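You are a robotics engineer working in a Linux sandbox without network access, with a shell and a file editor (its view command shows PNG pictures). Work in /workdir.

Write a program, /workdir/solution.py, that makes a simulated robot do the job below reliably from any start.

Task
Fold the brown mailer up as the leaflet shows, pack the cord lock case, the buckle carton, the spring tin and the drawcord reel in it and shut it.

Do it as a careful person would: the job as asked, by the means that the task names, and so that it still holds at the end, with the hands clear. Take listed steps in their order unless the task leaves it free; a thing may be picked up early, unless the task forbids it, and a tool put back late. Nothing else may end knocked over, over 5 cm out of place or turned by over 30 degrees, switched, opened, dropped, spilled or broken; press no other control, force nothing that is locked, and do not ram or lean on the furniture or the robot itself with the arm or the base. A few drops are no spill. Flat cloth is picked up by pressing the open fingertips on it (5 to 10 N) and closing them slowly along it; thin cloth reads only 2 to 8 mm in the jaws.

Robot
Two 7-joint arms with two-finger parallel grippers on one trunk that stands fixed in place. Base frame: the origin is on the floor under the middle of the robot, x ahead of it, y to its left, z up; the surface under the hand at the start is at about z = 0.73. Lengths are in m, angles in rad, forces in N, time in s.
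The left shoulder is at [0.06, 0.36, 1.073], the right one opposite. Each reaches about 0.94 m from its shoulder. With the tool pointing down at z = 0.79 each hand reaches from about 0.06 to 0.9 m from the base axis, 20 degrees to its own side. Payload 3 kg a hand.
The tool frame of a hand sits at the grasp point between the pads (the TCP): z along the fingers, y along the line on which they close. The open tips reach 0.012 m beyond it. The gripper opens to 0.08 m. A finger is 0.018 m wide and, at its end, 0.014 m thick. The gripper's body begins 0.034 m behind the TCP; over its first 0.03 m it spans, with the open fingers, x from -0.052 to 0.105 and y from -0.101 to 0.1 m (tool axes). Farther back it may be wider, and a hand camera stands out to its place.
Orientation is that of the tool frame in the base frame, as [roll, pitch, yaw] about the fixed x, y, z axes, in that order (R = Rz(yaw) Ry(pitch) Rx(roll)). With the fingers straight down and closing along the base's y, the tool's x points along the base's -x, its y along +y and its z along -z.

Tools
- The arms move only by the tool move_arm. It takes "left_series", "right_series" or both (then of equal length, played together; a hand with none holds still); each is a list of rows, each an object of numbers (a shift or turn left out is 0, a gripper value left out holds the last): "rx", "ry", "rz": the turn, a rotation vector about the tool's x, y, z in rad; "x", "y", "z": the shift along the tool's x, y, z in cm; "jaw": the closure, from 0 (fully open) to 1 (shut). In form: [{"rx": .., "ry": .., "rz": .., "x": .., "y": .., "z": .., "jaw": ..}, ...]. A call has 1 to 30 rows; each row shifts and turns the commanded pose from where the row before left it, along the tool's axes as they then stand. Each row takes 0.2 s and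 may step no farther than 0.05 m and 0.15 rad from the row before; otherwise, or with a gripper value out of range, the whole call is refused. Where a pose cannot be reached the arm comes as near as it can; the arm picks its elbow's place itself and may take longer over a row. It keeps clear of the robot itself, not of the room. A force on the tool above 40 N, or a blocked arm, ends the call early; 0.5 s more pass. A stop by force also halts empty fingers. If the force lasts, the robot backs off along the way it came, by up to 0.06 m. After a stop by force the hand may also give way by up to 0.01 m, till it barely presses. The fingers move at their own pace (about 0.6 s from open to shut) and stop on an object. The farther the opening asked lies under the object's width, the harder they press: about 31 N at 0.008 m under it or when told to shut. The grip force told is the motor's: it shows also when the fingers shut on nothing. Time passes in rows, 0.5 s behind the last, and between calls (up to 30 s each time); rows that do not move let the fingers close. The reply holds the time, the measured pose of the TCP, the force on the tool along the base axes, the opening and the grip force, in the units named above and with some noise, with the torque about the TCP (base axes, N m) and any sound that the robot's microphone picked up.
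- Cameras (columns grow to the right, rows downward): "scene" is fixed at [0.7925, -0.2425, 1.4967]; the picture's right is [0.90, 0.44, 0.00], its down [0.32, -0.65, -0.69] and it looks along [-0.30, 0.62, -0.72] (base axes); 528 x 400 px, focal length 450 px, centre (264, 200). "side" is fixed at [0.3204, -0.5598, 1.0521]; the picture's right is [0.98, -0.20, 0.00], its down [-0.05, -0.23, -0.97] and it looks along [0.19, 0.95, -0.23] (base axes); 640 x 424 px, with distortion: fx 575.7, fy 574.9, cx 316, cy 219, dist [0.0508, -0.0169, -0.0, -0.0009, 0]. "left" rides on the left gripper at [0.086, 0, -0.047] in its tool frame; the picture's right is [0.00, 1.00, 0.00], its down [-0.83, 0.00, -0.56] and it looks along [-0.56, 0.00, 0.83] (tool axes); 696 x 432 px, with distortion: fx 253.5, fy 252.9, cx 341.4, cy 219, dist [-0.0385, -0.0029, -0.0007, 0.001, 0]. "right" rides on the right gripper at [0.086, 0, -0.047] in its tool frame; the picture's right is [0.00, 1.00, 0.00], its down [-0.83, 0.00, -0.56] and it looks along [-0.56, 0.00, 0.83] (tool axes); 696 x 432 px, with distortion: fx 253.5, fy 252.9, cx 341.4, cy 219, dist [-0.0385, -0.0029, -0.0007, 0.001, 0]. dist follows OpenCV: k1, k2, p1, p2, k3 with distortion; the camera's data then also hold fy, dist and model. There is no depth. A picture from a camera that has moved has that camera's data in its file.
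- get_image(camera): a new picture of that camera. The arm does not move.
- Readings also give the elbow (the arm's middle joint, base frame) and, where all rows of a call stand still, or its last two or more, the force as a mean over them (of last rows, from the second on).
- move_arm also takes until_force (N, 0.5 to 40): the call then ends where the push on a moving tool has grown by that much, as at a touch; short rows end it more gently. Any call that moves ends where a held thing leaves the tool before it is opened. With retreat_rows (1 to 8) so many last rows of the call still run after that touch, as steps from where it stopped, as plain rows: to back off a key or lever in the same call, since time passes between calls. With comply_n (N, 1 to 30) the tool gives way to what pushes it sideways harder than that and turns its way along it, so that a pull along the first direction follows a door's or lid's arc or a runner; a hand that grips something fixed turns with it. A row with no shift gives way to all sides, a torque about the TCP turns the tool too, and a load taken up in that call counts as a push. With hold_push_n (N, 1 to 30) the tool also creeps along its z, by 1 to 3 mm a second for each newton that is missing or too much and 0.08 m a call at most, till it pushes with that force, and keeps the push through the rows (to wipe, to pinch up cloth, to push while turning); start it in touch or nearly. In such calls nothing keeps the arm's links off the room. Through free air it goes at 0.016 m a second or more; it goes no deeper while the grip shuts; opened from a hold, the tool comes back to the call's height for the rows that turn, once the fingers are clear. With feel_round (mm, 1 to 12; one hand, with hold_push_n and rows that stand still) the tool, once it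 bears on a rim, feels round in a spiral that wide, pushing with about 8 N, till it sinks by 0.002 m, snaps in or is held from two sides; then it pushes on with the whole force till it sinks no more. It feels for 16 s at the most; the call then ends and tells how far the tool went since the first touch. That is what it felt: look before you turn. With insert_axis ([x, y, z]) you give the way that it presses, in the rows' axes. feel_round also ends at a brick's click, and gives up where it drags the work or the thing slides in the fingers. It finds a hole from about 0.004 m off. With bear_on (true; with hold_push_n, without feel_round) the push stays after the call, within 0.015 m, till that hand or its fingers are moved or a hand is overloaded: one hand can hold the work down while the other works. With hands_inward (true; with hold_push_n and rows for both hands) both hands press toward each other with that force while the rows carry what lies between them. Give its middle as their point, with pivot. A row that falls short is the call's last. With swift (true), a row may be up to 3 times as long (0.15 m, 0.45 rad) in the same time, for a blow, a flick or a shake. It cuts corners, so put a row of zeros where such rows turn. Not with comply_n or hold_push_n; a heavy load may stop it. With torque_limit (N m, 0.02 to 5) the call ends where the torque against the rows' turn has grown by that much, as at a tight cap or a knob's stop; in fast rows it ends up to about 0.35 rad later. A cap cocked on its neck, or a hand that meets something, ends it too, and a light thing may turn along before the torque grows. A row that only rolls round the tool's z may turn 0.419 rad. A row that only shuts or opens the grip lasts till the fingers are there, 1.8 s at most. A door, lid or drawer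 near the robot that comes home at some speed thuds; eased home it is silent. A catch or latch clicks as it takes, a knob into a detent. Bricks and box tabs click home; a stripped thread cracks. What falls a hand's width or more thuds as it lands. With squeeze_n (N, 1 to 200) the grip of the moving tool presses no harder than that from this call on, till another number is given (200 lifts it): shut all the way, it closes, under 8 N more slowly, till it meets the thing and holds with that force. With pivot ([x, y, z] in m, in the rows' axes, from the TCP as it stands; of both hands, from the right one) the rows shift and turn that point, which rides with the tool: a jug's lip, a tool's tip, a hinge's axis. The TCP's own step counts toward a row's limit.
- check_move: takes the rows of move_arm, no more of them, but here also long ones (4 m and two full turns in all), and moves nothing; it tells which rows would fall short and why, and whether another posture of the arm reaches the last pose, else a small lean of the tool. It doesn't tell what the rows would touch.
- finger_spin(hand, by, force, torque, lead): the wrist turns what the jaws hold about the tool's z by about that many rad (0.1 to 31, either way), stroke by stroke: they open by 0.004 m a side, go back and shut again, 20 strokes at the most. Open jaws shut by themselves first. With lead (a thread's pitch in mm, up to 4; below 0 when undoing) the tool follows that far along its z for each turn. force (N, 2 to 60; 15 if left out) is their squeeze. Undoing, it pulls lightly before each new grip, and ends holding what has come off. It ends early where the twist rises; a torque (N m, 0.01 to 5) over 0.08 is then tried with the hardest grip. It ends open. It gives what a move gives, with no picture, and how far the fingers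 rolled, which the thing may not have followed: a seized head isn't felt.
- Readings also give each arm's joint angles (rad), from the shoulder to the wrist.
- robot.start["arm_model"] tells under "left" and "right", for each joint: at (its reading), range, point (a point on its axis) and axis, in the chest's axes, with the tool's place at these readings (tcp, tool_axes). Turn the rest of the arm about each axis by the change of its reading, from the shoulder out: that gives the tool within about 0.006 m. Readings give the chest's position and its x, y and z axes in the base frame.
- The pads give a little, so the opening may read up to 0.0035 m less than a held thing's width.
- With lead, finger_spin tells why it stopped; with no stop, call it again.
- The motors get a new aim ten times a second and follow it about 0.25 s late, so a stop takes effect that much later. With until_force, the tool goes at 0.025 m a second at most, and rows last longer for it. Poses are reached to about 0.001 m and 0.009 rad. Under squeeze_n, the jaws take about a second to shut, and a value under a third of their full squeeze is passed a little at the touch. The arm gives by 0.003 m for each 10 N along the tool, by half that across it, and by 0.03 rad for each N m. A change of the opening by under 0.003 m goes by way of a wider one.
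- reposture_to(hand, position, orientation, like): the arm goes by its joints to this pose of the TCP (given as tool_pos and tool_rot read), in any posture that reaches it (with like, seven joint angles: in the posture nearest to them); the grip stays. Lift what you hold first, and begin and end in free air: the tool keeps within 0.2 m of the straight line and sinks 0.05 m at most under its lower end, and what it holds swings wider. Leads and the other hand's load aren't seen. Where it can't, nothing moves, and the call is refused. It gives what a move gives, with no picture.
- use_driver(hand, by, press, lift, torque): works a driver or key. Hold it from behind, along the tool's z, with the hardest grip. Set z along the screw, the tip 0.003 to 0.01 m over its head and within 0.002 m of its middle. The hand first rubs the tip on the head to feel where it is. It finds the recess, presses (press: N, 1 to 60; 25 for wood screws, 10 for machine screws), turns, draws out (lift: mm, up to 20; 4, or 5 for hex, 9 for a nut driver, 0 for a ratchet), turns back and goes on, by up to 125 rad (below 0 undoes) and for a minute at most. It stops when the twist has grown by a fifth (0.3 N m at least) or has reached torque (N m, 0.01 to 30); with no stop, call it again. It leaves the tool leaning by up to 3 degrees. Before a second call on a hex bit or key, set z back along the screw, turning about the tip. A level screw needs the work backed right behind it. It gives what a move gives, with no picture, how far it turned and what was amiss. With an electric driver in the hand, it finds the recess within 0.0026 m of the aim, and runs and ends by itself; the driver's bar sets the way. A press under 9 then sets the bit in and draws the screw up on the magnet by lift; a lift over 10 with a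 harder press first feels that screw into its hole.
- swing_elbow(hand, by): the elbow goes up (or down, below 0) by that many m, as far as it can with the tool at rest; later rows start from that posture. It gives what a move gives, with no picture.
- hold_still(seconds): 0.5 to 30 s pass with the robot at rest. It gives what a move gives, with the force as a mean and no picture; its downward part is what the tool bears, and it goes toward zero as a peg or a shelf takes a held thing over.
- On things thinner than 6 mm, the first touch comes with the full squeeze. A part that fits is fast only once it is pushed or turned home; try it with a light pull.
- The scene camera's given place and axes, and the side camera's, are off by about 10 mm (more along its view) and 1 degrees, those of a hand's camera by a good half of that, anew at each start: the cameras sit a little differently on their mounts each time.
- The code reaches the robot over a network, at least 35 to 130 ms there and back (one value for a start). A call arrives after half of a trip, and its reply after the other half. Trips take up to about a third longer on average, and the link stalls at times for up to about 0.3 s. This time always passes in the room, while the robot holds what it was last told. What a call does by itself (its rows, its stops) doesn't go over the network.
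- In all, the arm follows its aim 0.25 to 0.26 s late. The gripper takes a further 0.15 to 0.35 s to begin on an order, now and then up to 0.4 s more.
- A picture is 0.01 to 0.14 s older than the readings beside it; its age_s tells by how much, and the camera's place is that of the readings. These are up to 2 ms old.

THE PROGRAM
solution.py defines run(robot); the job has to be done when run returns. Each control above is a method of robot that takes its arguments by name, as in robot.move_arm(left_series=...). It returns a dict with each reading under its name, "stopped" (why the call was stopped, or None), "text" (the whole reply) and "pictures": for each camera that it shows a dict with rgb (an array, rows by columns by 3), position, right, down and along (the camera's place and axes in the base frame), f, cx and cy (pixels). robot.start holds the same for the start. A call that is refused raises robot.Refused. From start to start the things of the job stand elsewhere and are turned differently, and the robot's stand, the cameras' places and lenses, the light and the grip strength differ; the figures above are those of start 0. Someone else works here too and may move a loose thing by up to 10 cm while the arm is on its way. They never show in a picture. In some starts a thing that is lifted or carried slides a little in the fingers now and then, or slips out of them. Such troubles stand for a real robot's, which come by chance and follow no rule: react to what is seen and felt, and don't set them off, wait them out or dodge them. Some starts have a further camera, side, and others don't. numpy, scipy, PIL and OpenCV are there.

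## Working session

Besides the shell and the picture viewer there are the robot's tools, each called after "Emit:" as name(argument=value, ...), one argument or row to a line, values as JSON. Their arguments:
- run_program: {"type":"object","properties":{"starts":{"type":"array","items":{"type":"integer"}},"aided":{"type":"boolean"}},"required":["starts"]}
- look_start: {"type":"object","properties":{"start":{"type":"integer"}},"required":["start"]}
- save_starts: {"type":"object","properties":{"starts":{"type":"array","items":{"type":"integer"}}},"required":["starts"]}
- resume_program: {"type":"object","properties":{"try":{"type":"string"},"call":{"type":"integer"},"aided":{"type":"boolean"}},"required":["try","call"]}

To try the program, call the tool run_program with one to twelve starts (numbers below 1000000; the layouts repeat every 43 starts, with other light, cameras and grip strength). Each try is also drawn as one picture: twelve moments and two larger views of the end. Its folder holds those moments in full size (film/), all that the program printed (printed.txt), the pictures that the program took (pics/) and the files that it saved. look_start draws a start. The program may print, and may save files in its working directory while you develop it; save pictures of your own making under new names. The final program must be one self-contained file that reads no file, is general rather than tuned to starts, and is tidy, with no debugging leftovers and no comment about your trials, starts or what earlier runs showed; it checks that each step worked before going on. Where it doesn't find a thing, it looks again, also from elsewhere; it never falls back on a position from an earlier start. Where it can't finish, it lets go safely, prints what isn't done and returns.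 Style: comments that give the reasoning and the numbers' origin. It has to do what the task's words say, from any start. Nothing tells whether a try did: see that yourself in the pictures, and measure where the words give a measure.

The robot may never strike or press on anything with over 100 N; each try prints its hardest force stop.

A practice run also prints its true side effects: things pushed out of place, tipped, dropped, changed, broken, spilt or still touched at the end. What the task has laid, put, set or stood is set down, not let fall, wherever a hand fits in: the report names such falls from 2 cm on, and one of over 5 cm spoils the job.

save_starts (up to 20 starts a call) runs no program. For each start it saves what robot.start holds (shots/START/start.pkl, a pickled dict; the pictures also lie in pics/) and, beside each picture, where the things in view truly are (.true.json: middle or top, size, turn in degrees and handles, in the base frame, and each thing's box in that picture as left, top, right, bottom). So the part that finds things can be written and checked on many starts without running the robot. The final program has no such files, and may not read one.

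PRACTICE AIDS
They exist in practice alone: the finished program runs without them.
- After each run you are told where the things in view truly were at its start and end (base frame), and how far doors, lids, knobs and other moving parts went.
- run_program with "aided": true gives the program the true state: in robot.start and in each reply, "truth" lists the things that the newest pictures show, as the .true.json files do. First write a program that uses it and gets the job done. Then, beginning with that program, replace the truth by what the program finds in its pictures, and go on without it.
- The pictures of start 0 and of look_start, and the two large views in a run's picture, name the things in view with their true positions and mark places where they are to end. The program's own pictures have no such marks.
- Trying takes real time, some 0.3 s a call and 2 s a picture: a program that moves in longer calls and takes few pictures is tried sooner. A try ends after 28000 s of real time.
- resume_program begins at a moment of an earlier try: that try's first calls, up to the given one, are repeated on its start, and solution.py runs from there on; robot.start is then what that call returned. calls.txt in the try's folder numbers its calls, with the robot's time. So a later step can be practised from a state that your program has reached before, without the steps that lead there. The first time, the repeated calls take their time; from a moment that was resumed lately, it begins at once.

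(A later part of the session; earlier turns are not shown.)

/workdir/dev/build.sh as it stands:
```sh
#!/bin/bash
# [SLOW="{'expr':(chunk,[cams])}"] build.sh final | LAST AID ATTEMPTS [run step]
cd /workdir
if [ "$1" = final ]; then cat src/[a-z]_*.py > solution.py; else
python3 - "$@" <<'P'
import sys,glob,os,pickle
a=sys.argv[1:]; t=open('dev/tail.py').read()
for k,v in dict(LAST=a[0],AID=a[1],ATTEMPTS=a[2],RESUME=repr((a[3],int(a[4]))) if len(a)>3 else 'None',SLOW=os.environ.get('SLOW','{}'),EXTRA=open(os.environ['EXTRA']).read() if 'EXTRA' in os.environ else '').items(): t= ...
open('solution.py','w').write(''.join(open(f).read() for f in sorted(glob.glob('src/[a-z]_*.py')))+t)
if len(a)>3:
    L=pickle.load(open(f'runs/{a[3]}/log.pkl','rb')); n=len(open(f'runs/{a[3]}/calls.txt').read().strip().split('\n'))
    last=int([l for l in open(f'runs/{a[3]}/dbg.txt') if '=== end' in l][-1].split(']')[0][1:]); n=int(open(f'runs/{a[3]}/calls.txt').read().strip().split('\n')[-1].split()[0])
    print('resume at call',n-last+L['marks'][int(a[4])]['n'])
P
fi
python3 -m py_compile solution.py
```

```bash
cd /workdir; cat dev/tail.py | cut -c1-220; dev/build.sh 7 0 3; sed -n 196,442p src/g_fold.py | cut -c1-170
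```

```text
# ================= DEV ONLY =================
import pickle, time, json, os, sys, linecache
SLOW = __SLOW__
np.set_printoptions(precision=1, suppress=True, linewidth=200)
LAST = __LAST__
RESUME = __RESUME__
AID = __AID__
TN = {'front wall': 'front', 'back wall': 'back', 'tuck flap': 'tuck', 'left lid wing': 'left wing', 'right lid wing': 'right wing'}
AB = {'base': 'R', 'front': 'F', 'back': 'B', 'lid': 'L', 'tuck': 'T'}
for s_ in ('left', 'right'):
    for a_, b_ in (('outer wall', 'O'), ('wall top', 'P'), ('inner wall', 'I'), ('front ear', 'fe'), ('back ear', 'be'), ('wing', 'W')): AB[s_ + ' ' + a_] = s_[0] + b_
DBG = []
def dbg(*a): DBG.append(' '.join(map(str, a)))
_print = print
print = dbg
class Count:
    def __init__(s, robot): s._r = robot; s.n = 0; s.Refused = robot.Refused; s.start = robot.start; s.T = {}; s.fresh = set(); s.note(robot.start); s.clock = 0
    def note(s, r):
        t = r.get('truth') or []; t = t['things'] if isinstance(t, dict) else t
        s.T.update({x['name']: x for x in t}); s.fresh = {x['name'] for x in t}; s.clock = float((re.search(r'(?:clock|time)\D{0,4}([\d.]+)', r.get('text', '')) or [0, s.__dict__.get('clock', 0)])[1])
    def __getattr__(s, name):
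        def call(**kw):
            s.n += 1; r = getattr(s._r, name)(**kw); s.note(r)
            notes = [l for l in r['text'].split('\n') if l and not l.startswith(('clock', 'left_', 'right_', 'chest', 'left joints allow', 'right joints allow', 'stopped', 'stops so far', 'picture'))]
            hard = [l for l in notes if l.startswith('hardest press')]
            if hard == s.__dict__.get('hard', []): notes = [l for l in notes if l not in hard]
            elif hard: s.hard = hard
            if notes and name != 'get_image': dbg(f'[{s.n}] NOTE', notes)
            if r.get('stopped'): dbg(f'[{s.n}] STOP', r['stopped'][:150])
            return r
        return call
    def true(s):
        m = s.T.get('brown mailer')
        if not m: return None
        st = {'x': m['centre'][0] * 1000, 'y': m['centre'][1] * 1000, 'yaw': m['yaw'], 'base': m['tilt']}
        for n, t in s.T.items():
            k = TN.get(n[13:], n[13:])
            if 'now' in t and k in AB: st[k] = t['now']
        return st
_Bot = Bot
class Bot(_Bot):
    def say(s, *a): dbg(f'[{s.robot.n}]', *a)
    def angles(s, hand):
        t = s.robot.true()
        if not t: return ''
        m = s.robot.T['brown mailer']; R, o = s.frame[hand]; d = R.T @ (np.array(m['centre']) * 1000 - o)
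        return ' '.join(f"{AB[k]}={v:.0f}{'' if any(TN.get(n[13:], n[13:]) == k for n in s.robot.fresh) else '?'}" for k, v in t.items() if k in AB and k != 'base' and abs(v) > 2.5) + f" M({d[0]:.0f},{d[1]:.0f},{d[2]:.0f
    def together(s, ways, *a, **kw):
        f = sys._getframe(1)
        while f.f_code.co_name in ('go', 'grip', 'shift', 'rise', 'together'): f = f.f_back
        src = linecache.getline('solution.py', f.f_lineno).strip(); n = len(next(iter(ways.values())))
        for key, (chunk, cams) in SLOW.items():
            if not kw.pop('whole', 0) and n > chunk and eval(key, {'fn': f.f_code.co_name, 'src': src, 'n': n, **f.f_locals}):
                for i in range(0, n, chunk):
                    s.together({h: w[i:i + chunk] for h, w in ways.items()}, *a, **kw)
                    for c in cams: s.robot.get_image(camera=c); s.say("      pic", s.angles("left"))
                return
        try: super().together(ways, *a, **kw)
        finally:
            for h in ways: s.say('   ', f'{f.f_code.co_name}:{f.f_lineno}', h[0], np.round(s.pose(h)[0]).astype(int), 'e', s.short(h), 'F', s.force(h), 'w', round(s.width(h), 1), '|', s.angles(h), 'q', np.array2string(s.
    def swing(s, hand, way, leave_room=None):
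        s.lastplan = None
        try: super().swing(hand, way, leave_room)
        except Exception: s.say('   swing FAILED', hand, s.lastplan and s.lastplan[1], s.joints(hand)); raise
        q, c = s.lastplan
        s.say('   swing', hand[0], f'cost {c:.1f}', q[0], '' if np.abs(q[0] - s.joints(hand)[0]).max() < 0.15 else f'DIFFERS {s.joints(hand)[0]}')
    def plan(s, *a):
        s.lastplan = super().plan(*a); return s.lastplan
    def shot(s, hand, picture=None):
        picture = s.robot.get_image(camera=hand)['pictures'][hand]
        s.taken.append(dict(n=s.robot.n, hand=hand, reply={k: v for k, v in s.reply.items() if k.startswith(('left', 'right'))}, true=s.robot.true(), things={k: v for k, v in s.robot.T.items() if k in ITEMS}))
        return super().shot(hand, picture)
    def report(s, t, share, prior, doubt, hands):
        e = {k: wrap(s.state.get(k, 0) - t.get(k, 0)) if k not in 'xy' else s.state[k] - t[k] for k in s.state}
        d = rot(Z, -t['yaw']) @ vec(e['x'], e['y'], 0)
        s.say('LOOK', ''.join(h[0] for h in hands), f"{share:.2f} err({d[0]:.1f},{d[1]:.1f}) {e['yaw']:.1f}", ' '.join(f'{AB[k]}{s.state[k]:.0f}({e[k]:+.0f})' for k in e if k in AB and (abs(e[k]) > 2.5 or k in doubt)))
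        return e, d
    def look(s, hands, doubt=None):
        prior = dict(s.state); t0 = time.time(); fail = None
        try: super().look(hands, doubt)
        except Trouble as e: fail = e
        t = s.robot.true(); s.looks.append(dict(n=s.robot.n, count=len(hands), prior=prior, doubt=doubt or {}, got=dict(s.state), share=SHARE[0]))
        if t:
            e, d = s.report(t, SHARE[0], prior, doubt or {}, hands)
            if AID and (fail or np.abs(d).max() > 4 or abs(e['yaw']) > 2.5 or any(abs(e[k]) > 12 and not ('ear' in k and min(s.state[k], t.get(k, 0)) > 55) for k in (doubt or {}))):
                s.say('!!! AIDED', fail); fail = None; s.expect({k: v for k, v in t.items() if k in 'x y yaw' or k in (doubt or {})})
                for h in hands: s.set_frame(h, s.state)
        else: s.say('LOOK', f'{SHARE[0]:.2f}', {AB.get(k, k): round(v) for k, v in s.state.items()})
        if fail: raise fail
    def spot(s, name, shots, area):
        ok = super().spot(name, shots, area); t = s.robot.T.get(name)
        if ok and t: i = s.items[name]; s.say('SPOT', name, f"({i['x']:.0f},{i['y']:.0f}) err({i['x'] - t['centre'][0] * 1000:.1f},{i['y'] - t['centre'][1] * 1000:.1f}) {0 if is_round(name) else wrap(2 * (i['yaw'] - t['y
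        else: s.say('SPOT', name, ok and s.items[name])
        return ok
SHARE = [0]; _fit = fit_mailer
def fit_mailer(*a):
    r = _fit(*a); SHARE[0] = r[1]; return r
KEEP = ('lifted', 'casts', 'gripped_at', 'shunned', 'came_from', 'aim', 'frame', 'room', 'high', 'mount', 'state', 'items', 'holding', 'packed', 'settled', 'first_place', 'place')
def run(robot):
    t0 = time.time(); r = Count(robot); first = 0
    if RESUME:
        log = pickle.load(open(f'/workdir/runs/{RESUME[0]}/log.pkl', 'rb')); first = RESUME[1]
        r.start = {**robot.start, **log['model']}
    bot = Bot(r); bot.taken = []; bot.looks = []; marks = {}
    if RESUME:
        m = log['marks'][first]; room = Room.__new__(Room); room.__dict__ = m['room']; m['room'] = room; r.T = {**m.pop('T'), **r.T}; m.pop('n'); bot.__dict__.update(m)
    try:
        for number, (name, step) in list(enumerate(STEPS))[first:LAST + 1]:
            bot.say(f'=== {number} {name} t={r.clock:.0f} real {time.time() - t0:.0f}')
            if number: marks[number] = pickle.loads(pickle.dumps({**{k: getattr(bot, k) for k in KEEP}, 'room': bot.room.__dict__, 'T': r.T, 'n': r.n}))
            if not achieve(bot, name, step): print('Not done:', name); break
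            if number == 0:
                bot.say('room', bot.room.edge, bot.room.wall, bot.room.foot(bot.place['y']), bot.first_place, bot.place, bot.mount)
                if r.true(): bot.report(r.true(), 0, {}, {}, '')
        else:
            if LAST + 1 < len(STEPS): marks[LAST + 1] = pickle.loads(pickle.dumps({**{k: getattr(bot, k) for k in KEEP}, 'room': bot.room.__dict__, 'T': r.T, 'n': r.n}))
    finally:
        bot.say(f'=== end t={r.clock:.0f} real {time.time() - t0:.0f}', bot.angles('left'))
        open('dbg.txt', 'w').write('\n'.join(DBG) + '\n'); _print(DBG[-1][:60])
        pickle.dump(dict(marks=marks, taken=bot.taken, looks=bot.looks, mount=bot.mount, model={k: r.start[k] for k in ('arm_model', 'chest position', 'chest axes')}), open('log.pkl', 'wb'))
ATTEMPTS = __ATTEMPTS__

__EXTRA__
def tip_up_base(bot):
    """The back wall has no free edge to get under. So the lid is held down and the base is swung up about the
    back crease by the front wall; laid down again, it leaves the lid standing off the table."""
    def grip(angle, opening=None, up=48):
        return front_grip(angle, 0, opening, up, 55, 0)

    def tipped(angle):
        # The front wall leans back meanwhile, so that the hand can stay nearly upright.
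        return moved(grip(angle + np.interp(angle, [0, 25, 65], [72, 50, 30])), y=111 * (1 - cos(angle)), z=111 * sin(angle))

    if bot.state.get('back', 0) > 12 and bot.state['front'] > 60:
        return
    bring(bot, bot.first_place)
    angle = max(64, bot.state['front'])
    hold = [(vec(*p), lean(-X, 25) @ down(-X), 70) for p in
            ((-64, 165, 40), (-64, 165, 22), (-64, 165, 12), (-64, 165, 32), (-194, 165, 82), (-194, 125, 182))]
    work = rocked(bot.state, [grip(angle, 44, 95), grip(angle)]) + [tipped(25), tipped(50), tipped(65), grip(125)]
    bot.set_frame('right', bot.state)
    bot.approach('left', hold, bot.sweep('right', work))
    bot.holding['left'] = 'lid'
    bot.go('left', hold[1:2])
    bot.go('left', hold[2:3] * 2, step=4)
    pinch(bot, 'right', work, 'front wall')
    bot.expect({'base': 14, 'back': 14, 'lid': 5})
    bot.go('right', [tipped(a) for a in [*range(0, 65, 5), *range(65, 29, -5)]], step=12)
    bot.go('left', hold[3:])
    del bot.holding['left']
    bot.go('right', [tipped(a) for a in range(25, -1, -5)], step=12)
    still_pinched(bot, 'right')
    bot.go('right', [grip(a) for a in [*range(79, 126, 7), 125]])
    bot.wait(4)
    bot.go('right', [grip(a) for a in range(121, 71, -7)])
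    bot.release('right')
    bot.rise('right')
    bot.check('right', {'front': (70, 60, 85), 'back': (18, 10, 40), 'base': (16, -5, 40)})


def raise_back(bot):
    """The left hand's fingers get under the tuck's end and push lid and back wall over; the right holds a flap down."""
    def push(angle, reach, tilt, up=0):
        """The fingers' side, `up` mm from their end, at this reach from the back crease."""
        point = vec(np.interp(angle, [70, 110], [40, -45]), 55.5 + reach * cos(angle), reach * sin(angle))
        return touching(point, lean(Y, tilt) @ down(-Y), (9, 0, TIP - up), 0)

    def under_tuck(angle):
        # The tuck's end (217 mm out) is let slide down the fingers: friction then helps to lift it and cannot jam it.
        return push(angle, 217, np.interp(angle, [20, 60], [15, 33]), np.interp(angle - rest, [0, 8, 40], [30, 22, 15]))

    if bot.state['back'] > 65:
        return
    bring(bot, bot.first_place)
    # The holding hand stands clear of the wing's sweep, and upright, so that its camera passes over low things.
    hold = [(vec(188, 0, z), down(X), 80) for z in (55, 19, 12)]
    bot.approach('right', hold)
    bot.holding['right'] = 'flap'
    bot.go('right', hold[1:2], step=12)
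    bot.go('right', hold[2:], step=4)
    bot.press('right', 22)
    bot.expect({'base': 0})
    rest = bot.state['back'] + 0.73 * bot.state.get('lid', 0)
    under = [moved(under_tuck(rest), y=20, z=40), moved(under_tuck(rest), y=10)] + [under_tuck(a) for a in np.arange(rest + 8, 62, 8)]
    # Pushed there, the lid's crease bears 0.7 of the back crease's load and bends by 10 degrees without giving. Nearer
    # in it would bear less, but on the way the fingertips catch in the tuck's crease (166 mm out) and buckle the lid.
    over = [push(a, np.interp(a, [70, 80], [195, 188]), np.interp(a, [120, 140], [35, 25])) for a in (*range(70, 131, 10), 139)]
    bot.approach('left', under + over)
    bot.go('left', under[1:] + over[:-1], step=20)
    bot.go('left', over[-1:], step=8)
    bot.wait(12)
    bot.expect({'back': 74})
    bot.go('left', over[::-1] + [push(55, 215, 20)], step=30)
    bot.rise('left')
    bot.release('right')
    bot.rise('right')
    bot.check('right', {'back': (76, 65, 90), 'lid': (4, -8, 14)})


# ---------------------------------------------------------------- ears and side walls
# Waypoints are written for the right side and mirrored for the left.

def lid_grip(hand, angle, lift=0, opening=None, out=0, bend=0):
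    """The jaws on the lid's upper corner, the back wall standing at this angle."""
    Q, way_in = rot(X, angle + bend), unit([-1, -1, 0])
    crease = vec(0, 55.5, HALF_CARD + lift) + rot(X, angle) @ Y * 58
    return on_side(SIDE[hand], [(crease + Q @ (vec(74, 99.5, 0) - out * way_in), Q @ axes(way_in, -Z), opening)])[0]


def hold_lid(bot, hand):
    """Takes the lid's corner, where the hand is out of the other's way, slides the mailer to the place of work
    and presses it down."""
    if bot.holding.get(hand) == 'lid':
        return
    if not near(bot.state, bot.place, 200, 15):
        bring(bot, bot.place)
    angle, bend = bot.state['back'], bot.state.get('lid', 0)
    bot.set_frame(hand, bot.state)
    way = [lid_grip(hand, angle, 0, 60, 70, bend), lid_grip(hand, angle, bend=bend)]
    shift = rot(Z, -bot.state['yaw']) @ vec(bot.place['x'] - bot.state['x'], bot.place['y'] - bot.state['y'], 0)
    pinch(bot, hand, way + [moved(lid_grip(hand, *p), *shift) for p in ((92, 0), (70, 85))], 'lid')
    bot.release(OTHER[hand])
    if not near(bot.state, bot.place, 0.75 * bot.leeway, 0.2 * bot.leeway):
        bot.set_frame(hand, bot.place)
        bot.go(hand, [lid_grip(hand, angle, 2, bend=bend)], step=15, turn=0.05)
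        bot.expect(bot.place)
    bot.go(hand, [lid_grip(hand, angle, -4, bend=bend)], step=2)
    bot.go(hand, [lid_grip(hand, 82, -4)], step=6)
    bot.expect({'back': 82, 'lid': 0})


def back_ear_start(angle):
    """The rear finger's pad behind the back ear; the open jaws then reach round it."""
    out = rot(Z, -0.6 * max(angle, 0)) @ X
    opening = np.interp(angle, [10, 50], [44, 26])
    point = vec(90, 59, 32) + rot(Z, -angle) @ vec(35, HALF_CARD, 0)
    return touching(point, lean(out, 22) @ down(out), (-9, -opening / 2, TIP), opening)


def back_ear_push(angle):
    """The inner finger of the open hand against the back ear, 38 mm from its crease."""
    along, normal = rot(Z, -angle) @ X, rot(Z, -angle) @ Y
    # The middle of the fingertip keeps this far from the card's middle.
    away = HALF_CARD + 7.5 * abs(normal[0]) + 9 * abs(normal[1])
    # While the outer finger is far out, it keeps above the things that stand beside the work (40 mm high).
    crease = vec(90, 59, np.interp(angle, [48, 88], [48, 30]))
    return touching(crease + 38 * along + away * normal, lean(-Y, 15) @ down(-Y), (0, 47.5, TIP), 80)


def fold_back_ear(bot, hand):
    """Bends the ear to 145 degrees, so that it rests at 73. The wing above it leaves no room for a pinch."""
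    start, push = back_ear_start, back_ear_push
    parts = [([moved(start(-16), 45, 0, 30), moved(start(-16), 24, 0, 9), start(-16)], 45),
             ([start(a) for a in range(0, 81, 10)], 10),
             ([start(a) for a in (60, 40, 20)] + [moved(start(20), 40, -10, 10), moved(start(20), 60, -20, 60),
                                                  moved(push(28), 35, -10, 32), moved(push(28), 30)], 45),
             ([push(a) for a in range(28, 149, 10)], 10),
             ([push(a) for a in range(138, 57, -20)] + [moved(push(58), 20, 0, 4), moved(push(58), 20, -10, 35)], 45)]
    bot.approach(hand, on_side(SIDE[hand], [w for way, _ in parts for w in way[::2]]))
    for way, step in parts:
        bot.go(hand, on_side(SIDE[hand], way), step=step)


def fold_front_ear(bot, hand):
    """Pinches the ear and turns it about its crease. A push would tip the front wall in and dig the ear into the flap."""
    def grip(angle, opening=None):
        turn = rot(X, 6) @ rot(Z, angle)  # the front wall is kept at 84 degrees, so that the ear rises as it turns
        return vec(90, -55.5, HALF_CARD) + turn @ vec(35, 0, 36), turn @ down(X), opening

    def way(turn):
        rest = bot.state.get(f'{hand} front ear', 0)
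        astride = moved(grip(rest, 40), y=4 - 38 * cos(bot.state['front']))
        return turn(on_side(SIDE[hand], [moved(astride, z=55), astride]
                            + [grip(a) for a in [*np.arange(rest, 142, 8), 142, 142, *range(134, 77, -8)]]
                            + [grip(76, 24)] * 3 + [moved(grip(76), z=55)]))

    bot.set_frame(hand, bot.state)
    turn = min((list, turned_round), key=lambda turn: bot.plan(hand, way(turn)[::3], bot.balls(OTHER[hand]))[1])
    pinch(bot, hand, way(turn), 'front ear')
    bot.go(hand, way(turn)[2:])
    del bot.holding[hand]


def fold_ears(bot, hand):
    for ear, fold in ((f'{hand} back ear', fold_back_ear), (f'{hand} front ear', fold_front_ear)):
        if ear not in bot.settled:
            fold(bot, hand)
            bot.rise(hand)
            bot.check(hand, {ear: (73, 55, 180)})
            bot.settle({ear: 73})


def flap_ramp(angle, tilt, y=-28):
    """The side of the shut fingers, 22 mm from their end, under the tip of the side flap (122 mm long)."""
    tip = vec(93.4, y, HALF_CARD) + rot(Y, -angle) @ vec(122, 0, -HALF_CARD)
    return touching(tip, lean(X, tilt) @ down(X), (-9, 0, TIP - 22), 0)


def flap_peg(x, z, tilt, turn, y):
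    """The shut fingertips with their innermost corner at x and z."""
    R = lean(X, tilt) @ down(rot(Z, -turn) @ X)
    corner = min(TIP_CORNERS @ R.T, key=lambda corner: corner[0])
    return vec(x - corner[0], y, z - corner[2]), R, 0


def raise_flap(bot, hand):
    """The other hand lifts the mailer by 85 mm; this one gets under the side flap, which rises on it as the
    mailer comes down again, and pushes it upright."""
    def holder_at(lift):
        # Aloft, the back wall is let lean back, or the base would hang down.
        return lid_grip(holder, np.interp(lift, [0, 40], [78, 70]), lift)

    holder, side = OTHER[hand], SIDE[hand]
    lifts = vec(85, 80, 73, 65, 55, 45, 35, 25, 15, 7, 0, -3.5)
    heights = np.maximum(0, 0.92 * lifts)
    ramp = [moved(flap_ramp(np.degrees(np.arcsin((heights[0] - z) / 122)), 29, -15), 3, 0, z) for z in heights]
    under = [moved(ramp[0], 28, 0, 40), moved(ramp[0], 28), ramp[0]]
    up = [flap_ramp(a, 35) for a in (44, 50, 56)] + [flap_peg(95 + 98 * cos(a), HALF_CARD + 98 * sin(a), 35, 0, -28)
                                                    for a in range(64, 95, 6)]
    bot.approach(hand, on_side(side, [moved(under[0], z=30)] + under + ramp[::3] + up[::2]))
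    bot.go(holder, [holder_at(z) for z in (3, 20, 85)], step=20, turn=0.1)
    bot.go(hand, on_side(side, under), step=18)
    bot.together({holder: [holder_at(z) for z in lifts], hand: on_side(side, ramp)}, step=12)
    bot.go(hand, on_side(side, up), step=12)
    bot.wait(2)
    bot.go(hand, on_side(side, up[::-2] + [moved(up[0], 30)]), step=30)
    bot.rise(hand)
    bot.check(hand, {f'{hand} outer wall': (46, 30, 70)})
    still_pinched(bot, holder)


def prepare_side(bot, hand):
    """Folds in the ears of this hand's side, and leaves the side flap resting half raised."""
    holder = OTHER[hand]
    if bot.state.get(f'{hand} outer wall', 0) > 28:
        return
    hold_lid(bot, holder)
    fold_ears(bot, hand)
    raise_flap(bot, hand)
    # If the lid has slid in the jaws, it is taken anew for the next step.
    if np.abs(bot.to_frame(holder, (vec(bot.state['x'], bot.state['y'], TABLE), np.eye(3)))[0]).max() > 5:
        bot.release(holder)


# ---------------------------------------------------------------- rolling the side walls in

ROLLED_AT = {'right': -22, 'left': -12}  # where along each side wall the jaws close on it


def straddle(pad, z, opening, y=-12):
    """The jaws across the side wall, the inner pad at x = pad and the fingertips at z."""
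    return vec(pad + opening / 2, y, z + TIP), down(-Y), opening


def corner_grip(x, y, z, opening, turn, tilt=0, roll=0):
    """The jaws aslant across the front corner, given by the outer finger's pad."""
    out, along = rot(Z, -turn) @ X, rot(Z, -turn) @ Y
    return touching(vec(x, y, z), lean(out, tilt) @ lean(-along, roll) @ down(-along), (0, -opening / 2, TIP), opening)


def flap_upright(bot, hand):
    """Waypoints from beside the resting flap till it stands nearly upright, with the hand turning meanwhile."""
    # The ears press the flap down as their walls are set upright. At 14 degrees the fingertips graze the table.
    angle = bot.state[f'{hand} outer wall']
    angle = 14 if angle < 36 else min(angle - 13, 50)
    # While the hand is low it leans little, so that its camera passes over what stands beside the work.
    ramp = [flap_ramp(a, np.interp(a, [14, 35, 48], [12, 25, 35])) for a in np.linspace(angle, 60, 5)]
    return [moved(ramp[0], 25, 0, 40), moved(ramp[0], 25)] + ramp + [flap_peg(135, 91, 35, 30, -25)]
```

Emit:
run_program(
  starts=[277,263],
  aided=true,
)

```text
start 277: the program ran to its end; ended at 533 s after 280 calls; force stops 0; side effects: none; picture: runs/102_start277/film.png
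truly, at the start (base frame, m): brown mailer middle [0.561, 0.145, 0.731], turned -144.0 degrees; cord lock case middle [0.465, 0.301, 0.741], turned 65.0 degrees; brown mailer inside top [0.563, 0.142, 0.733], turned -144.0 degrees; buckle carton middle [0.482, 0.435, 0.74], turned -161.0 degrees; spring tin middle [0.508, 0.574, 0.74], turned 131.0 degrees; drawcord reel middle [0.777, 0.516, 0.74], turned -62.0 degrees; brown mailer right outer wall middle [0.461, 0.074, 0.731], turned to -0.0 degrees (shut 90.0, open 0.0); brown mailer right wall top middle [0.435, 0.055, 0.731], turned to 0.0 degrees (shut 90.0, open 0.0); brown mailer right back ear middle [0.517, 0.011, 0.731], turned to 0.0 degrees (shut 90.0, open 0.0); brown mailer right inner wall middle [0.409, 0.036, 0.731], turned to 0.0 degrees (shut 90.0, open 0.0); brown mailer right front ear middle [0.42, 0.146, 0.731], turned to -0.0 degrees (shut 90.0, open 0.0); brown mailer back wall middle [0.61, 0.076, 0.731], turned to -0.0 degrees (shut 90.0, open 0.0); brown mailer front wall middle [0.512, 0.214, 0.731], turned to 0.0 degrees (shut 90.0, open 0.0); brown mailer right lid wing middle [0.575, -0.052, 0.731], turned to 0.0 degrees (shut 90.0, open 0.0); brown mailer lid middle [0.659, 0.009, 0.731], turned to -0.0 degrees (shut 90.0, open 0.0); liner ring middle [0.525, -0.165, 0.75], turned -90.0 degrees
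truly, at the end (base frame, m): brown mailer middle [0.495, 0.132, 0.731], turned -88.0 degrees; cord lock case middle [0.601, 0.407, 0.741], turned -1.0 degrees; brown mailer inside top [0.499, 0.132, 0.733], turned -88.0 degrees; buckle carton middle [0.48, 0.452, 0.74], turned 171.0 degrees; spring tin middle [0.508, 0.574, 0.74], turned 131.0 degrees; drawcord reel middle [0.777, 0.516, 0.74], turned -62.0 degrees; brown mailer tuck flap middle [0.566, 0.134, 0.922], turned to -0.2 degrees (shut 90.0, open 0.0); brown mailer right lid wing middle [0.565, 0.03, 0.844], turned to -1.3 degrees (shut 90.0, open 0.0); brown mailer lid middle [0.561, 0.134, 0.843], turned to 3.3 degrees (shut 90.0, open 0.0); brown mailer right wall top middle [0.498, 0.041, 0.79], turned to 82.0 degrees (shut 90.0, open 0.0); brown mailer right inner wall middle [0.498, 0.045, 0.762], turned to 97.2 degrees (shut 90.0, open 0.0); brown mailer right outer wall middle [0.498, 0.038, 0.761], turned to 89.5 degrees (shut 90.0, open 0.0); brown mailer right front ear middle [0.467, 0.041, 0.759], turned to 89.5 degrees (shut 90.0, open 0.0); brown mailer right back ear middle [0.533, 0.043, 0.762], turned to 89.4 degrees (shut 90.0, open 0.0); brown mailer left lid wing middle [0.558, 0.237, 0.844], turned to -0.3 degrees (shut 90.0, open 0.0); brown mailer front wall middle [0.44, 0.13, 0.76], turned to 89.6 degrees (shut 90.0, open 0.0)
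truly, parts that move: brown mailer right outer wall turns from 90 (shut) to 0 (open) degrees: -0 at the start, -0.1 to 91.2 on the way, 89.5 at the end; brown mailer right wall top turns from 90 (shut) to 0 (open) degrees: 0 at the start, -0.4 to 96.1 on the way, 82 at the end; brown mailer right back ear turns from 90 (shut) to 0 (open) degrees: 0 at the start, 0 to 147.9 on the way, 89.4 at the end; brown mailer right inner wall turns from 90 (shut) to 0 (open) degrees: 0 at the start, 0 to 109.6 on the way, 97.2 at the end; brown mailer right front ear turns from 90 (shut) to 0 (open) degrees: -0 at the start, -0 to 92.7 on the way, 89.5 at the end; brown mailer back wall turns from 90 (shut) to 0 (open) degrees: -0 at the start, -0 to 83.3 on the way, 83.3 at the end; brown mailer front wall turns from 90 (shut) to 0 (open) degrees: 0 at the start, 0 to 124.3 on the way, 89.6 at the end; brown mailer right lid wing turns from 90 (shut) to 0 (open) degrees: 0 at the start, -1.8 to 1 on the way, -1.3 at the end
[280] === end t=533 real 454 rO=90 rP=82 rbe=89 rI=97 rfe=90

start 263: the program ran to its end; ended at 474 s after 241 calls; force stops 0; side effects: none; picture: runs/102_start263/film.png
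truly, at the start (base frame, m): brown mailer middle [0.419, 0.108, 0.731], turned -68.0 degrees; cord lock case middle [0.624, 0.379, 0.741], turned -35.0 degrees; brown mailer inside top [0.423, 0.11, 0.733], turned -68.0 degrees; buckle carton middle [0.571, 0.492, 0.74], turned 54.0 degrees; spring tin middle [0.387, 0.368, 0.74], turned 53.0 degrees; drawcord reel middle [0.531, 0.365, 0.74], turned 25.0 degrees; brown mailer right outer wall middle [0.466, -0.005, 0.731], turned to -0.0 degrees (shut 90.0, open 0.0); brown mailer right back ear middle [0.54, 0.034, 0.731], turned to 0.0 degrees (shut 90.0, open 0.0); brown mailer right wall top middle [0.479, -0.035, 0.731], turned to 0.0 degrees (shut 90.0, open 0.0); brown mailer back wall middle [0.498, 0.141, 0.731], turned to -0.0 degrees (shut 90.0, open 0.0); brown mailer right inner wall middle [0.491, -0.064, 0.731], turned to 0.0 degrees (shut 90.0, open 0.0); brown mailer right front ear middle [0.386, -0.029, 0.731], turned to -0.0 degrees (shut 90.0, open 0.0); brown mailer right lid wing middle [0.614, 0.077, 0.731], turned to 0.0 degrees (shut 90.0, open 0.0); brown mailer front wall middle [0.342, 0.076, 0.731], turned to 0.0 degrees (shut 90.0, open 0.0); brown mailer lid middle [0.574, 0.172, 0.731], turned to -0.0 degrees (shut 90.0, open 0.0); liner ring middle [0.425, -0.165, 0.75], turned -90.0 degrees
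truly, at the end (base frame, m): brown mailer middle [0.482, 0.134, 0.731], turned -88.0 degrees; cord lock case middle [0.624, 0.379, 0.741], turned -35.0 degrees; brown mailer inside top [0.486, 0.134, 0.733], turned -88.0 degrees; buckle carton middle [0.571, 0.492, 0.74], turned 54.0 degrees; spring tin middle [0.38, 0.404, 0.74], turned 113.0 degrees; drawcord reel middle [0.454, 0.5, 0.74], turned -50.0 degrees; brown mailer tuck flap middle [0.553, 0.136, 0.922], turned to 0.4 degrees (shut 90.0, open 0.0); brown mailer right lid wing middle [0.552, 0.033, 0.844], turned to -1.3 degrees (shut 90.0, open 0.0); brown mailer lid middle [0.548, 0.136, 0.843], turned to 3.1 degrees (shut 90.0, open 0.0); brown mailer right wall top middle [0.485, 0.044, 0.79], turned to 83.1 degrees (shut 90.0, open 0.0); brown mailer right inner wall middle [0.485, 0.048, 0.762], turned to 96.1 degrees (shut 90.0, open 0.0); brown mailer right outer wall middle [0.485, 0.041, 0.761], turned to 89.5 degrees (shut 90.0, open 0.0); brown mailer right front ear middle [0.454, 0.043, 0.759], turned to 89.5 degrees (shut 90.0, open 0.0); brown mailer right back ear middle [0.52, 0.045, 0.762], turned to 89.4 degrees (shut 90.0, open 0.0); brown mailer left lid wing middle [0.545, 0.239, 0.844], turned to -0.2 degrees (shut 90.0, open 0.0); brown mailer front wall middle [0.427, 0.132, 0.76], turned to 89.7 degrees (shut 90.0, open 0.0)
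truly, parts that move: brown mailer right outer wall turns from 90 (shut) to 0 (open) degrees: -0 at the start, -0 to 91.4 on the way, 89.5 at the end; brown mailer right back ear turns from 90 (shut) to 0 (open) degrees: 0 at the start, 0 to 142.4 on the way, 89.4 at the end; brown mailer right wall top turns from 90 (shut) to 0 (open) degrees: 0 at the start, -0.5 to 96 on the way, 83.1 at the end; brown mailer back wall turns from 90 (shut) to 0 (open) degrees: -0 at the start, -0.1 to 83.4 on the way, 83.4 at the end; brown mailer right inner wall turns from 90 (shut) to 0 (open) degrees: 0 at the start, 0 to 110.2 on the way, 96.1 at the end; brown mailer right front ear turns from 90 (shut) to 0 (open) degrees: -0 at the start, -0 to 93 on the way, 89.5 at the end; brown mailer right lid wing turns from 90 (shut) to 0 (open) degrees: 0 at the start, -1.4 to 1.5 on the way, -1.3 at the end; brown mailer front wall turns from 90 (shut) to 0 (open) degrees: 0 at the start, 0 to 124.6 on the way, 89.7 at the end
[241] === end t=474 real 420 rO=90 rbe=89 rP=83 B=83? rI=96
```

```bash
cd /workdir; ls runs/101_start263; cut -c1-150 runs/101_start263/calls.txt | sed -n '40,100p' | awk '{printf "%s | ", $0} NR%3==0{print ""}'; echo; ls runs/101_start277/pics/*.png | xargs -n1 basename | sed 's/.png//;s/_left/l/;s/_right/r/' | tr '\n' ' '; echo; grep -n get_image runs/101_start277/calls.txt | cut -d: -f2 | awk '{printf "%s ", $1}'; grep -n "=== 2" -A40 runs/102_start263/dbg.txt | cut -c1-150 | head -32
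```

```text
calls.txt
film
film.png
pics
printed.txt
solution.py
40 75.5 s move_arm | 41 76.7 s move_arm | 42 78.1 s move_arm | 
43 79.1 s move_arm | 44 79.8 s move_arm | 45 85.3 s reposture_to | 
46 89.5 s reposture_to | 47 93.3 s reposture_to | 48 94.9 s reposture_to | 
49 95.0 s get_image | 50 97.0 s move_arm | 51 97.7 s move_arm | 
52 98.9 s move_arm | 53 100.2 s move_arm | 54 103.0 s move_arm | 
55 104.1 s move_arm | 56 106.1 s move_arm | 57 108.2 s move_arm | 
58 112.3 s reposture_to | 59 114.1 s reposture_to | 60 117.4 s reposture_to | 
61 117.5 s get_image | 62 117.6 s get_image | 63 122.3 s reposture_to | 
64 122.4 s get_image | 65 124.2 s move_arm | 66 125.1 s move_arm | 
67 126.3 s move_arm | 68 127.7 s move_arm | 69 128.5 s move_arm | 
70 131.5 s reposture_to | 71 134.1 s reposture_to | 72 134.1 s get_image | 
73 135.4 s move_arm | 74 136.6 s move_arm | 75 137.7 s move_arm | 
76 139.4 s move_arm | 77 141.4 s move_arm | 78 143.2 s move_arm | 
79 145.9 s move_arm | 80 146.9 s move_arm | 81 148.1 s move_arm | 
82 149.6 s move_arm | 83 151.8 s reposture_to | 84 155.4 s reposture_to | 
85 155.5 s get_image | 86 155.6 s get_image | 87 160.5 s reposture_to | 
88 160.6 s get_image | 89 162.3 s move_arm | 90 163.4 s move_arm | 
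91 164.6 s move_arm | 92 166.0 s move_arm | 93 166.7 s move_arm | 
94 169.0 s reposture_to | 95 171.4 s reposture_to | 96 171.4 s get_image | 
97 173.2 s move_arm | 98 175.1 s move_arm | 99 176.3 s move_arm | 
100 178.9 s move_arm | 
000l 000r 000_scene 000_side 001l 002r 005r 007r 010r 012l 015l 017l 021l 033l 034r 038l 057l 070r 079l 096l 102r 111r 113l 119r 133r 135r 144l 155r 161r 170l 179l 181l 191l 193l 203l 209l 210r 213r 221l 231l 234l 243r 252r 254r 262r 264r 274r 278l 287r 303l 335r 338l 339r 341l 347r 359l 391r 394l 395r 397l 402r 414l 447r 450l 451r 454l 459r 470l 502r 506l 507r 509l 514r 525l 557r 560l 561r 564l 569r 580l 612r 615l 616r 618l 623r 635l 667r 670l 671r 673l 678r 689l 721r 
1 2 4 6 8 10 12 14 17 26 27 30 45 55 63 76 81 89 91 96 108 110 118 127 132 140 148 150 159 161 170 175 176 178 186 195 198 206 214 216 223 225 234 238 247 261 292 295 296 298 303 314 345 348 349 351 356 367 399 402 403 405 410 421 452 455 456 458 463 474 505 508 509 511 516 527 558 561 562 564 569 580 611 614 615 617 622 633 664 37:[36] === 2 raising the front wall t=65 real 33
38-[37]    swing r cost 3.5 [-0.2  0.8  1.2  1.9 -0.8  1.  -2.2] 
39-[38] LOOK r 0.98 err(1.4,-0.1) 0.6 
40-[39]     approach:1056 r [35 40 50] e [ 0.2  1.2 -0.4] F [ 0.8  0.4 -0.9] w 79.8 |  M(-1,0,1) y-1 t0 q [ 0.17  1.25  0.91  1.26 -0.55  1.59 -2.46]
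41-[40]     raise_front:1593 r [35 40 23] e [-0.8  1.1  0.7] F [ 0.5 -0.7  0.4] w 79.8 |  M(-2,1,2) y-1 t0 q [ 0.2   1.29  0.89  1.24 -0.57  1.56 -2.4
42-[41]     raise_front:1594 r [35 40 14] e [-1.7  0.2  4.5] F [ 0.8 -3.3 12. ] w 79.8 |  M(-2,1,2) y-1 t0 q [ 0.18  1.28  0.88  1.28 -0.58  1.51 -2.4
43-[42]     press:803 r [35 40  9] e [-1.6  0.3  8.9] F [  3.1 -10.4  24.4] w 79.8 |  M(-2,1,1) y-1 t0 q [ 0.18  1.28  0.88  1.28 -0.58  1.51 -2.46]
44-[43]     press:803 r [35 40  8] e [-1.6  0.4 10. ] F [ 3.5 -9.2 27.2] w 79.8 |  M(-2,1,1) y-1 t0 q [ 0.18  1.28  0.88  1.28 -0.58  1.51 -2.46]
45-[44]     raise_front:1597 r [35 39  8] e [-1.6  1.9 10. ] F [ 0.1 -4.3 22.9] w 79.8 |  M(-2,1,1) y-1 t0 q [ 0.18  1.28  0.88  1.28 -0.58  1.51 -2.4
46-[48]    swing l cost 9.2 [ 0.5 -0.2  0.5  2.6  0.1  0.6 -2. ] 
47-[49] LOOK l 1.00 err(-0.3,-2.0) 0.4 
48-[50]     approach:1056 l [  35 -135   33] e [-1.4 -0.4 -1.6] F [-0.3  0.4 -0.3] w 0.0 |  M(0,2,1) y-0 t0 q [ 0.65  0.39  0.18  2.6  -0.6   0.18 -1.
49-[51]     raise_front:1599 l [  35 -135   33] e [-1.6 -0.9 -1.5] F [-0.1 -0.4 -0.1] w 0.0 |  M(0,2,1) y-0 t0 q [ 0.66  0.39  0.17  2.6  -0.6   0.17 
50-[52]     lift_edge:1536 l [  35 -132   17] e [ 0.1  0.1 -1.1] F [-0.3  0.7  0.1] w 0.0 |  M(0,2,1) y-0 t0 q [ 0.69  0.45  0.13  2.57 -0.64  0.14 -1
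51-[53]     lift_edge:1537 l [  35 -121   13] e [ 0.7 -1.4  0. ] F [-0.6 -3.8  4.1] w 0.0 |  M(0,2,1) y-0 t0 q [ 0.67  0.46  0.13  2.56 -0.64  0.14 -1
52-[54]     lift_edge:1541 l [  35 -119   13] e [ 0.8 -2.9  0. ] F [-2.4 -7.4  4. ] w 0.0 |  M(0,2,1) y-0 t0 q [ 0.66  0.46  0.13  2.56 -0.64  0.14 -1
53-[56]     lift_edge:1544 l [  35 -114   18] e [ 1.2 -4.8 -0.5] F [ -0.9 -12.5  -0.9] w 0.0 | F=9 M(1,5,3) y-0 t2 q [ 1.21  0.45 -0.29  2.5  -1.24  0
54-[57]     lift_edge:1546 l [ 35 -92  54] e [ 1.1 -1.6 -0.6] F [ 0.8 -4.9  0.2] w 0.0 | F=57 M(1,5,2) y1 t1 q [ 1.14  0.34 -0.28  2.54 -1.16  0.35 -0
55-[58]     lift_edge:1547 l [  35 -136   29] e [ 1.  -0.6  0.3] F [-0.8 -0.6 -0.7] w 0.0 | F=26 M(1,5,1) y1 t0 q [ 1.21  0.4  -0.23  2.52 -1.19  0.36
56-[59]     raise_front:1603 l [ 35 -58  47] e [ 1.1 -2.5 -1. ] F [ 1.  -5.  -0.9] w 0.0 | F=96 M(1,5,2) y1 t1 q [ 1.08  0.38 -0.29  2.5  -1.22  0.31 
57-[61]     raise_front:1605 l [  35 -143   50] e [ 0.5 -1.2 -0.5] F [ 0.1  0.6 -0.8] w 0.0 | F=53 M(1,5,1) y1 t0 q [ 1.22  0.33 -0.22  2.56 -1.12  0.
58-[62]     raise_front:1606 l [  35 -143  200] e [ 1.4 -1.4  0.7] F [0.2 0.7 0.3] w 0.0 | F=53 M(1,5,1) y1 t0 q [ 1.12 -0.15 -0.17  2.66 -0.04  0.63 
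59-[63] LOOK l 0.98 err(-0.2,-1.8) -0.4 F54(+0)
60-[65]    swing l cost 4.3 [-0.4 -0.8  0.   2.2  0.   1.7 -0.4] 
61-[66]     release:1075 r [35 75 70] e [-0.6 -0.4 -0.3] F [ 0.3 -0.2 -0.3] w 79.8 | F=53 M(-2,2,2) y0 t0 q [ 0.28  1.29  0.88  1.02 -0.53  1.71 -2.52
62-[67]     raise_front:1610 r [ 35  75 200] e [0.8 1.  0.2] F [ 0.2 -0.6 -0.3] w 79.8 | F=53 M(-2,2,2) y0 t0 q [-0.1   0.77  1.07  1.8  -0.78  1.07 -
63-[67] === 3 bending the back crease t=135 real 98
64-[68]    swing l cost 1.1 [ 0.4 -0.9 -0.4  2.2 -0.3  1.8  0. ] 
65-[69]    swing r cost 0.6 [ 0.9  0.2  0.2  2.2 -0.1  0.7 -0.7] 
66-[70] LOOK r 0.99 err(0.0,-0.2) -0.3 
67-[71]     approach:1056 r [-58 -97  87] e [ 0.4 -0.4 -0.4] F [0.2 0.6 0.2] w 44.2 | F=53 M(-0,0,2) y0 t0 q [ 1.19  0.49  0.04  2.12 -0.93  0.84  0.1
68-[72]     pinch:1629 r [-58 -77  46] e [ 0.9 -0.6  1.2] F [-0.4 -0.3  0.1] w 44.2 | F=53 M(-0,0,2) y0 t0 q [ 1.18  0.61  0.02  2.04 -0.97  0.8   0.1
```

```bash
cd /workdir; diff -rq src bak/src_101; dev/build.sh final; python3 - <<'P'
import cv2,numpy as np
def im(n):
    a=cv2.resize(cv2.imread(f'runs/101_start277/pics/{n[:3]}_{"left" if n[3]=="l" else "right"}.png'),(464,288),interpolation=cv2.INTER_AREA); cv2.putText(a,n,(4,18),0,.6,(0,255,255),2); return a
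N='161r 193l 203l 209l 210r 213r 278l 287r 303l 335r 359l 391r'.split()
cv2.imwrite('/tmp/m0.png',np.vstack([np.hstack([im(n) for n in N[i:i+3]]) for i in range(0,12,3)]))
P
sed -n '160,200p;238,300p' runs/101_start277/calls.txt | awk '{printf "%s:%s:%s ", $1,$2,substr($4,1,3)}'
```

```text
160:305.1:rep 161:305.2:get 162:306.7:mov 163:308.4:mov 164:310.4:mov 165:313.4:mov 166:316.6:mov 167:319.1:hol 168:320.9:mov 169:322.8:mov 170:322.9:get 171:326.0:mov 172:328.7:mov 173:329.8:rep 174:334.5:rep 175:334.6:get 176:334.7:get 177:341.1:rep 178:341.2:get 179:343.3:mov 180:344.8:mov 181:346.4:mov 182:348.2:mov 183:349.3:mov 184:351.1:mov 185:352.1:rep 186:352.2:get 187:353.6:mov 188:355.4:mov 189:357.4:mov 190:360.4:mov 191:363.5:mov 192:366.1:hol 193:367.9:mov 194:369.6:mov 195:369.8:get 196:372.7:mov 197:378.2:rep 198:378.2:get 199:380.2:mov 200:381.8:mov 238:457.3:get 239:459.3:mov 240:460.9:mov 241:462.4:mov 242:463.4:mov 243:464.6:mov 244:465.9:mov 245:466.9:mov 246:470.9:rep 247:471.0:get 248:472.6:mov 249:479.2:mov 250:481.8:mov 251:483.1:mov 252:485.5:mov 253:487.9:mov 254:491.0:mov 255:493.7:mov 256:495.1:mov 257:495.9:mov 258:498.6:mov 259:500.6:mov 260:505.5:rep 261:505.6:get 262:507.5:mov 263:508.8:mov 264:510.0:mov 265:511.6:mov 266:513.1:mov 267:514.2:mov 268:515.2:mov 269:517.6:mov 270:518.8:mov 271:519.8:mov 272:520.9:mov 273:522.2:mov 274:523.4:mov 275:524.3:mov 276:526.9:mov 277:528.1:mov 278:529.6:mov 279:530.7:mov 280:532.0:mov 281:533.2:mov 282:534.1:mov 283:536.0:mov 284:537.4:mov 285:538.3:mov 286:539.3:mov 287:541.3:mov 288:543.1:mov 289:545.1:rep 290:547.0:mov 291:548.6:mov 292:548.9:get 293:551.4:rep 294:554.6:rep 295:554.7:get 296:554.8:get 297:559.5:rep 298:559.6:get 299:561.7:mov 300:562.6:mov 
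```

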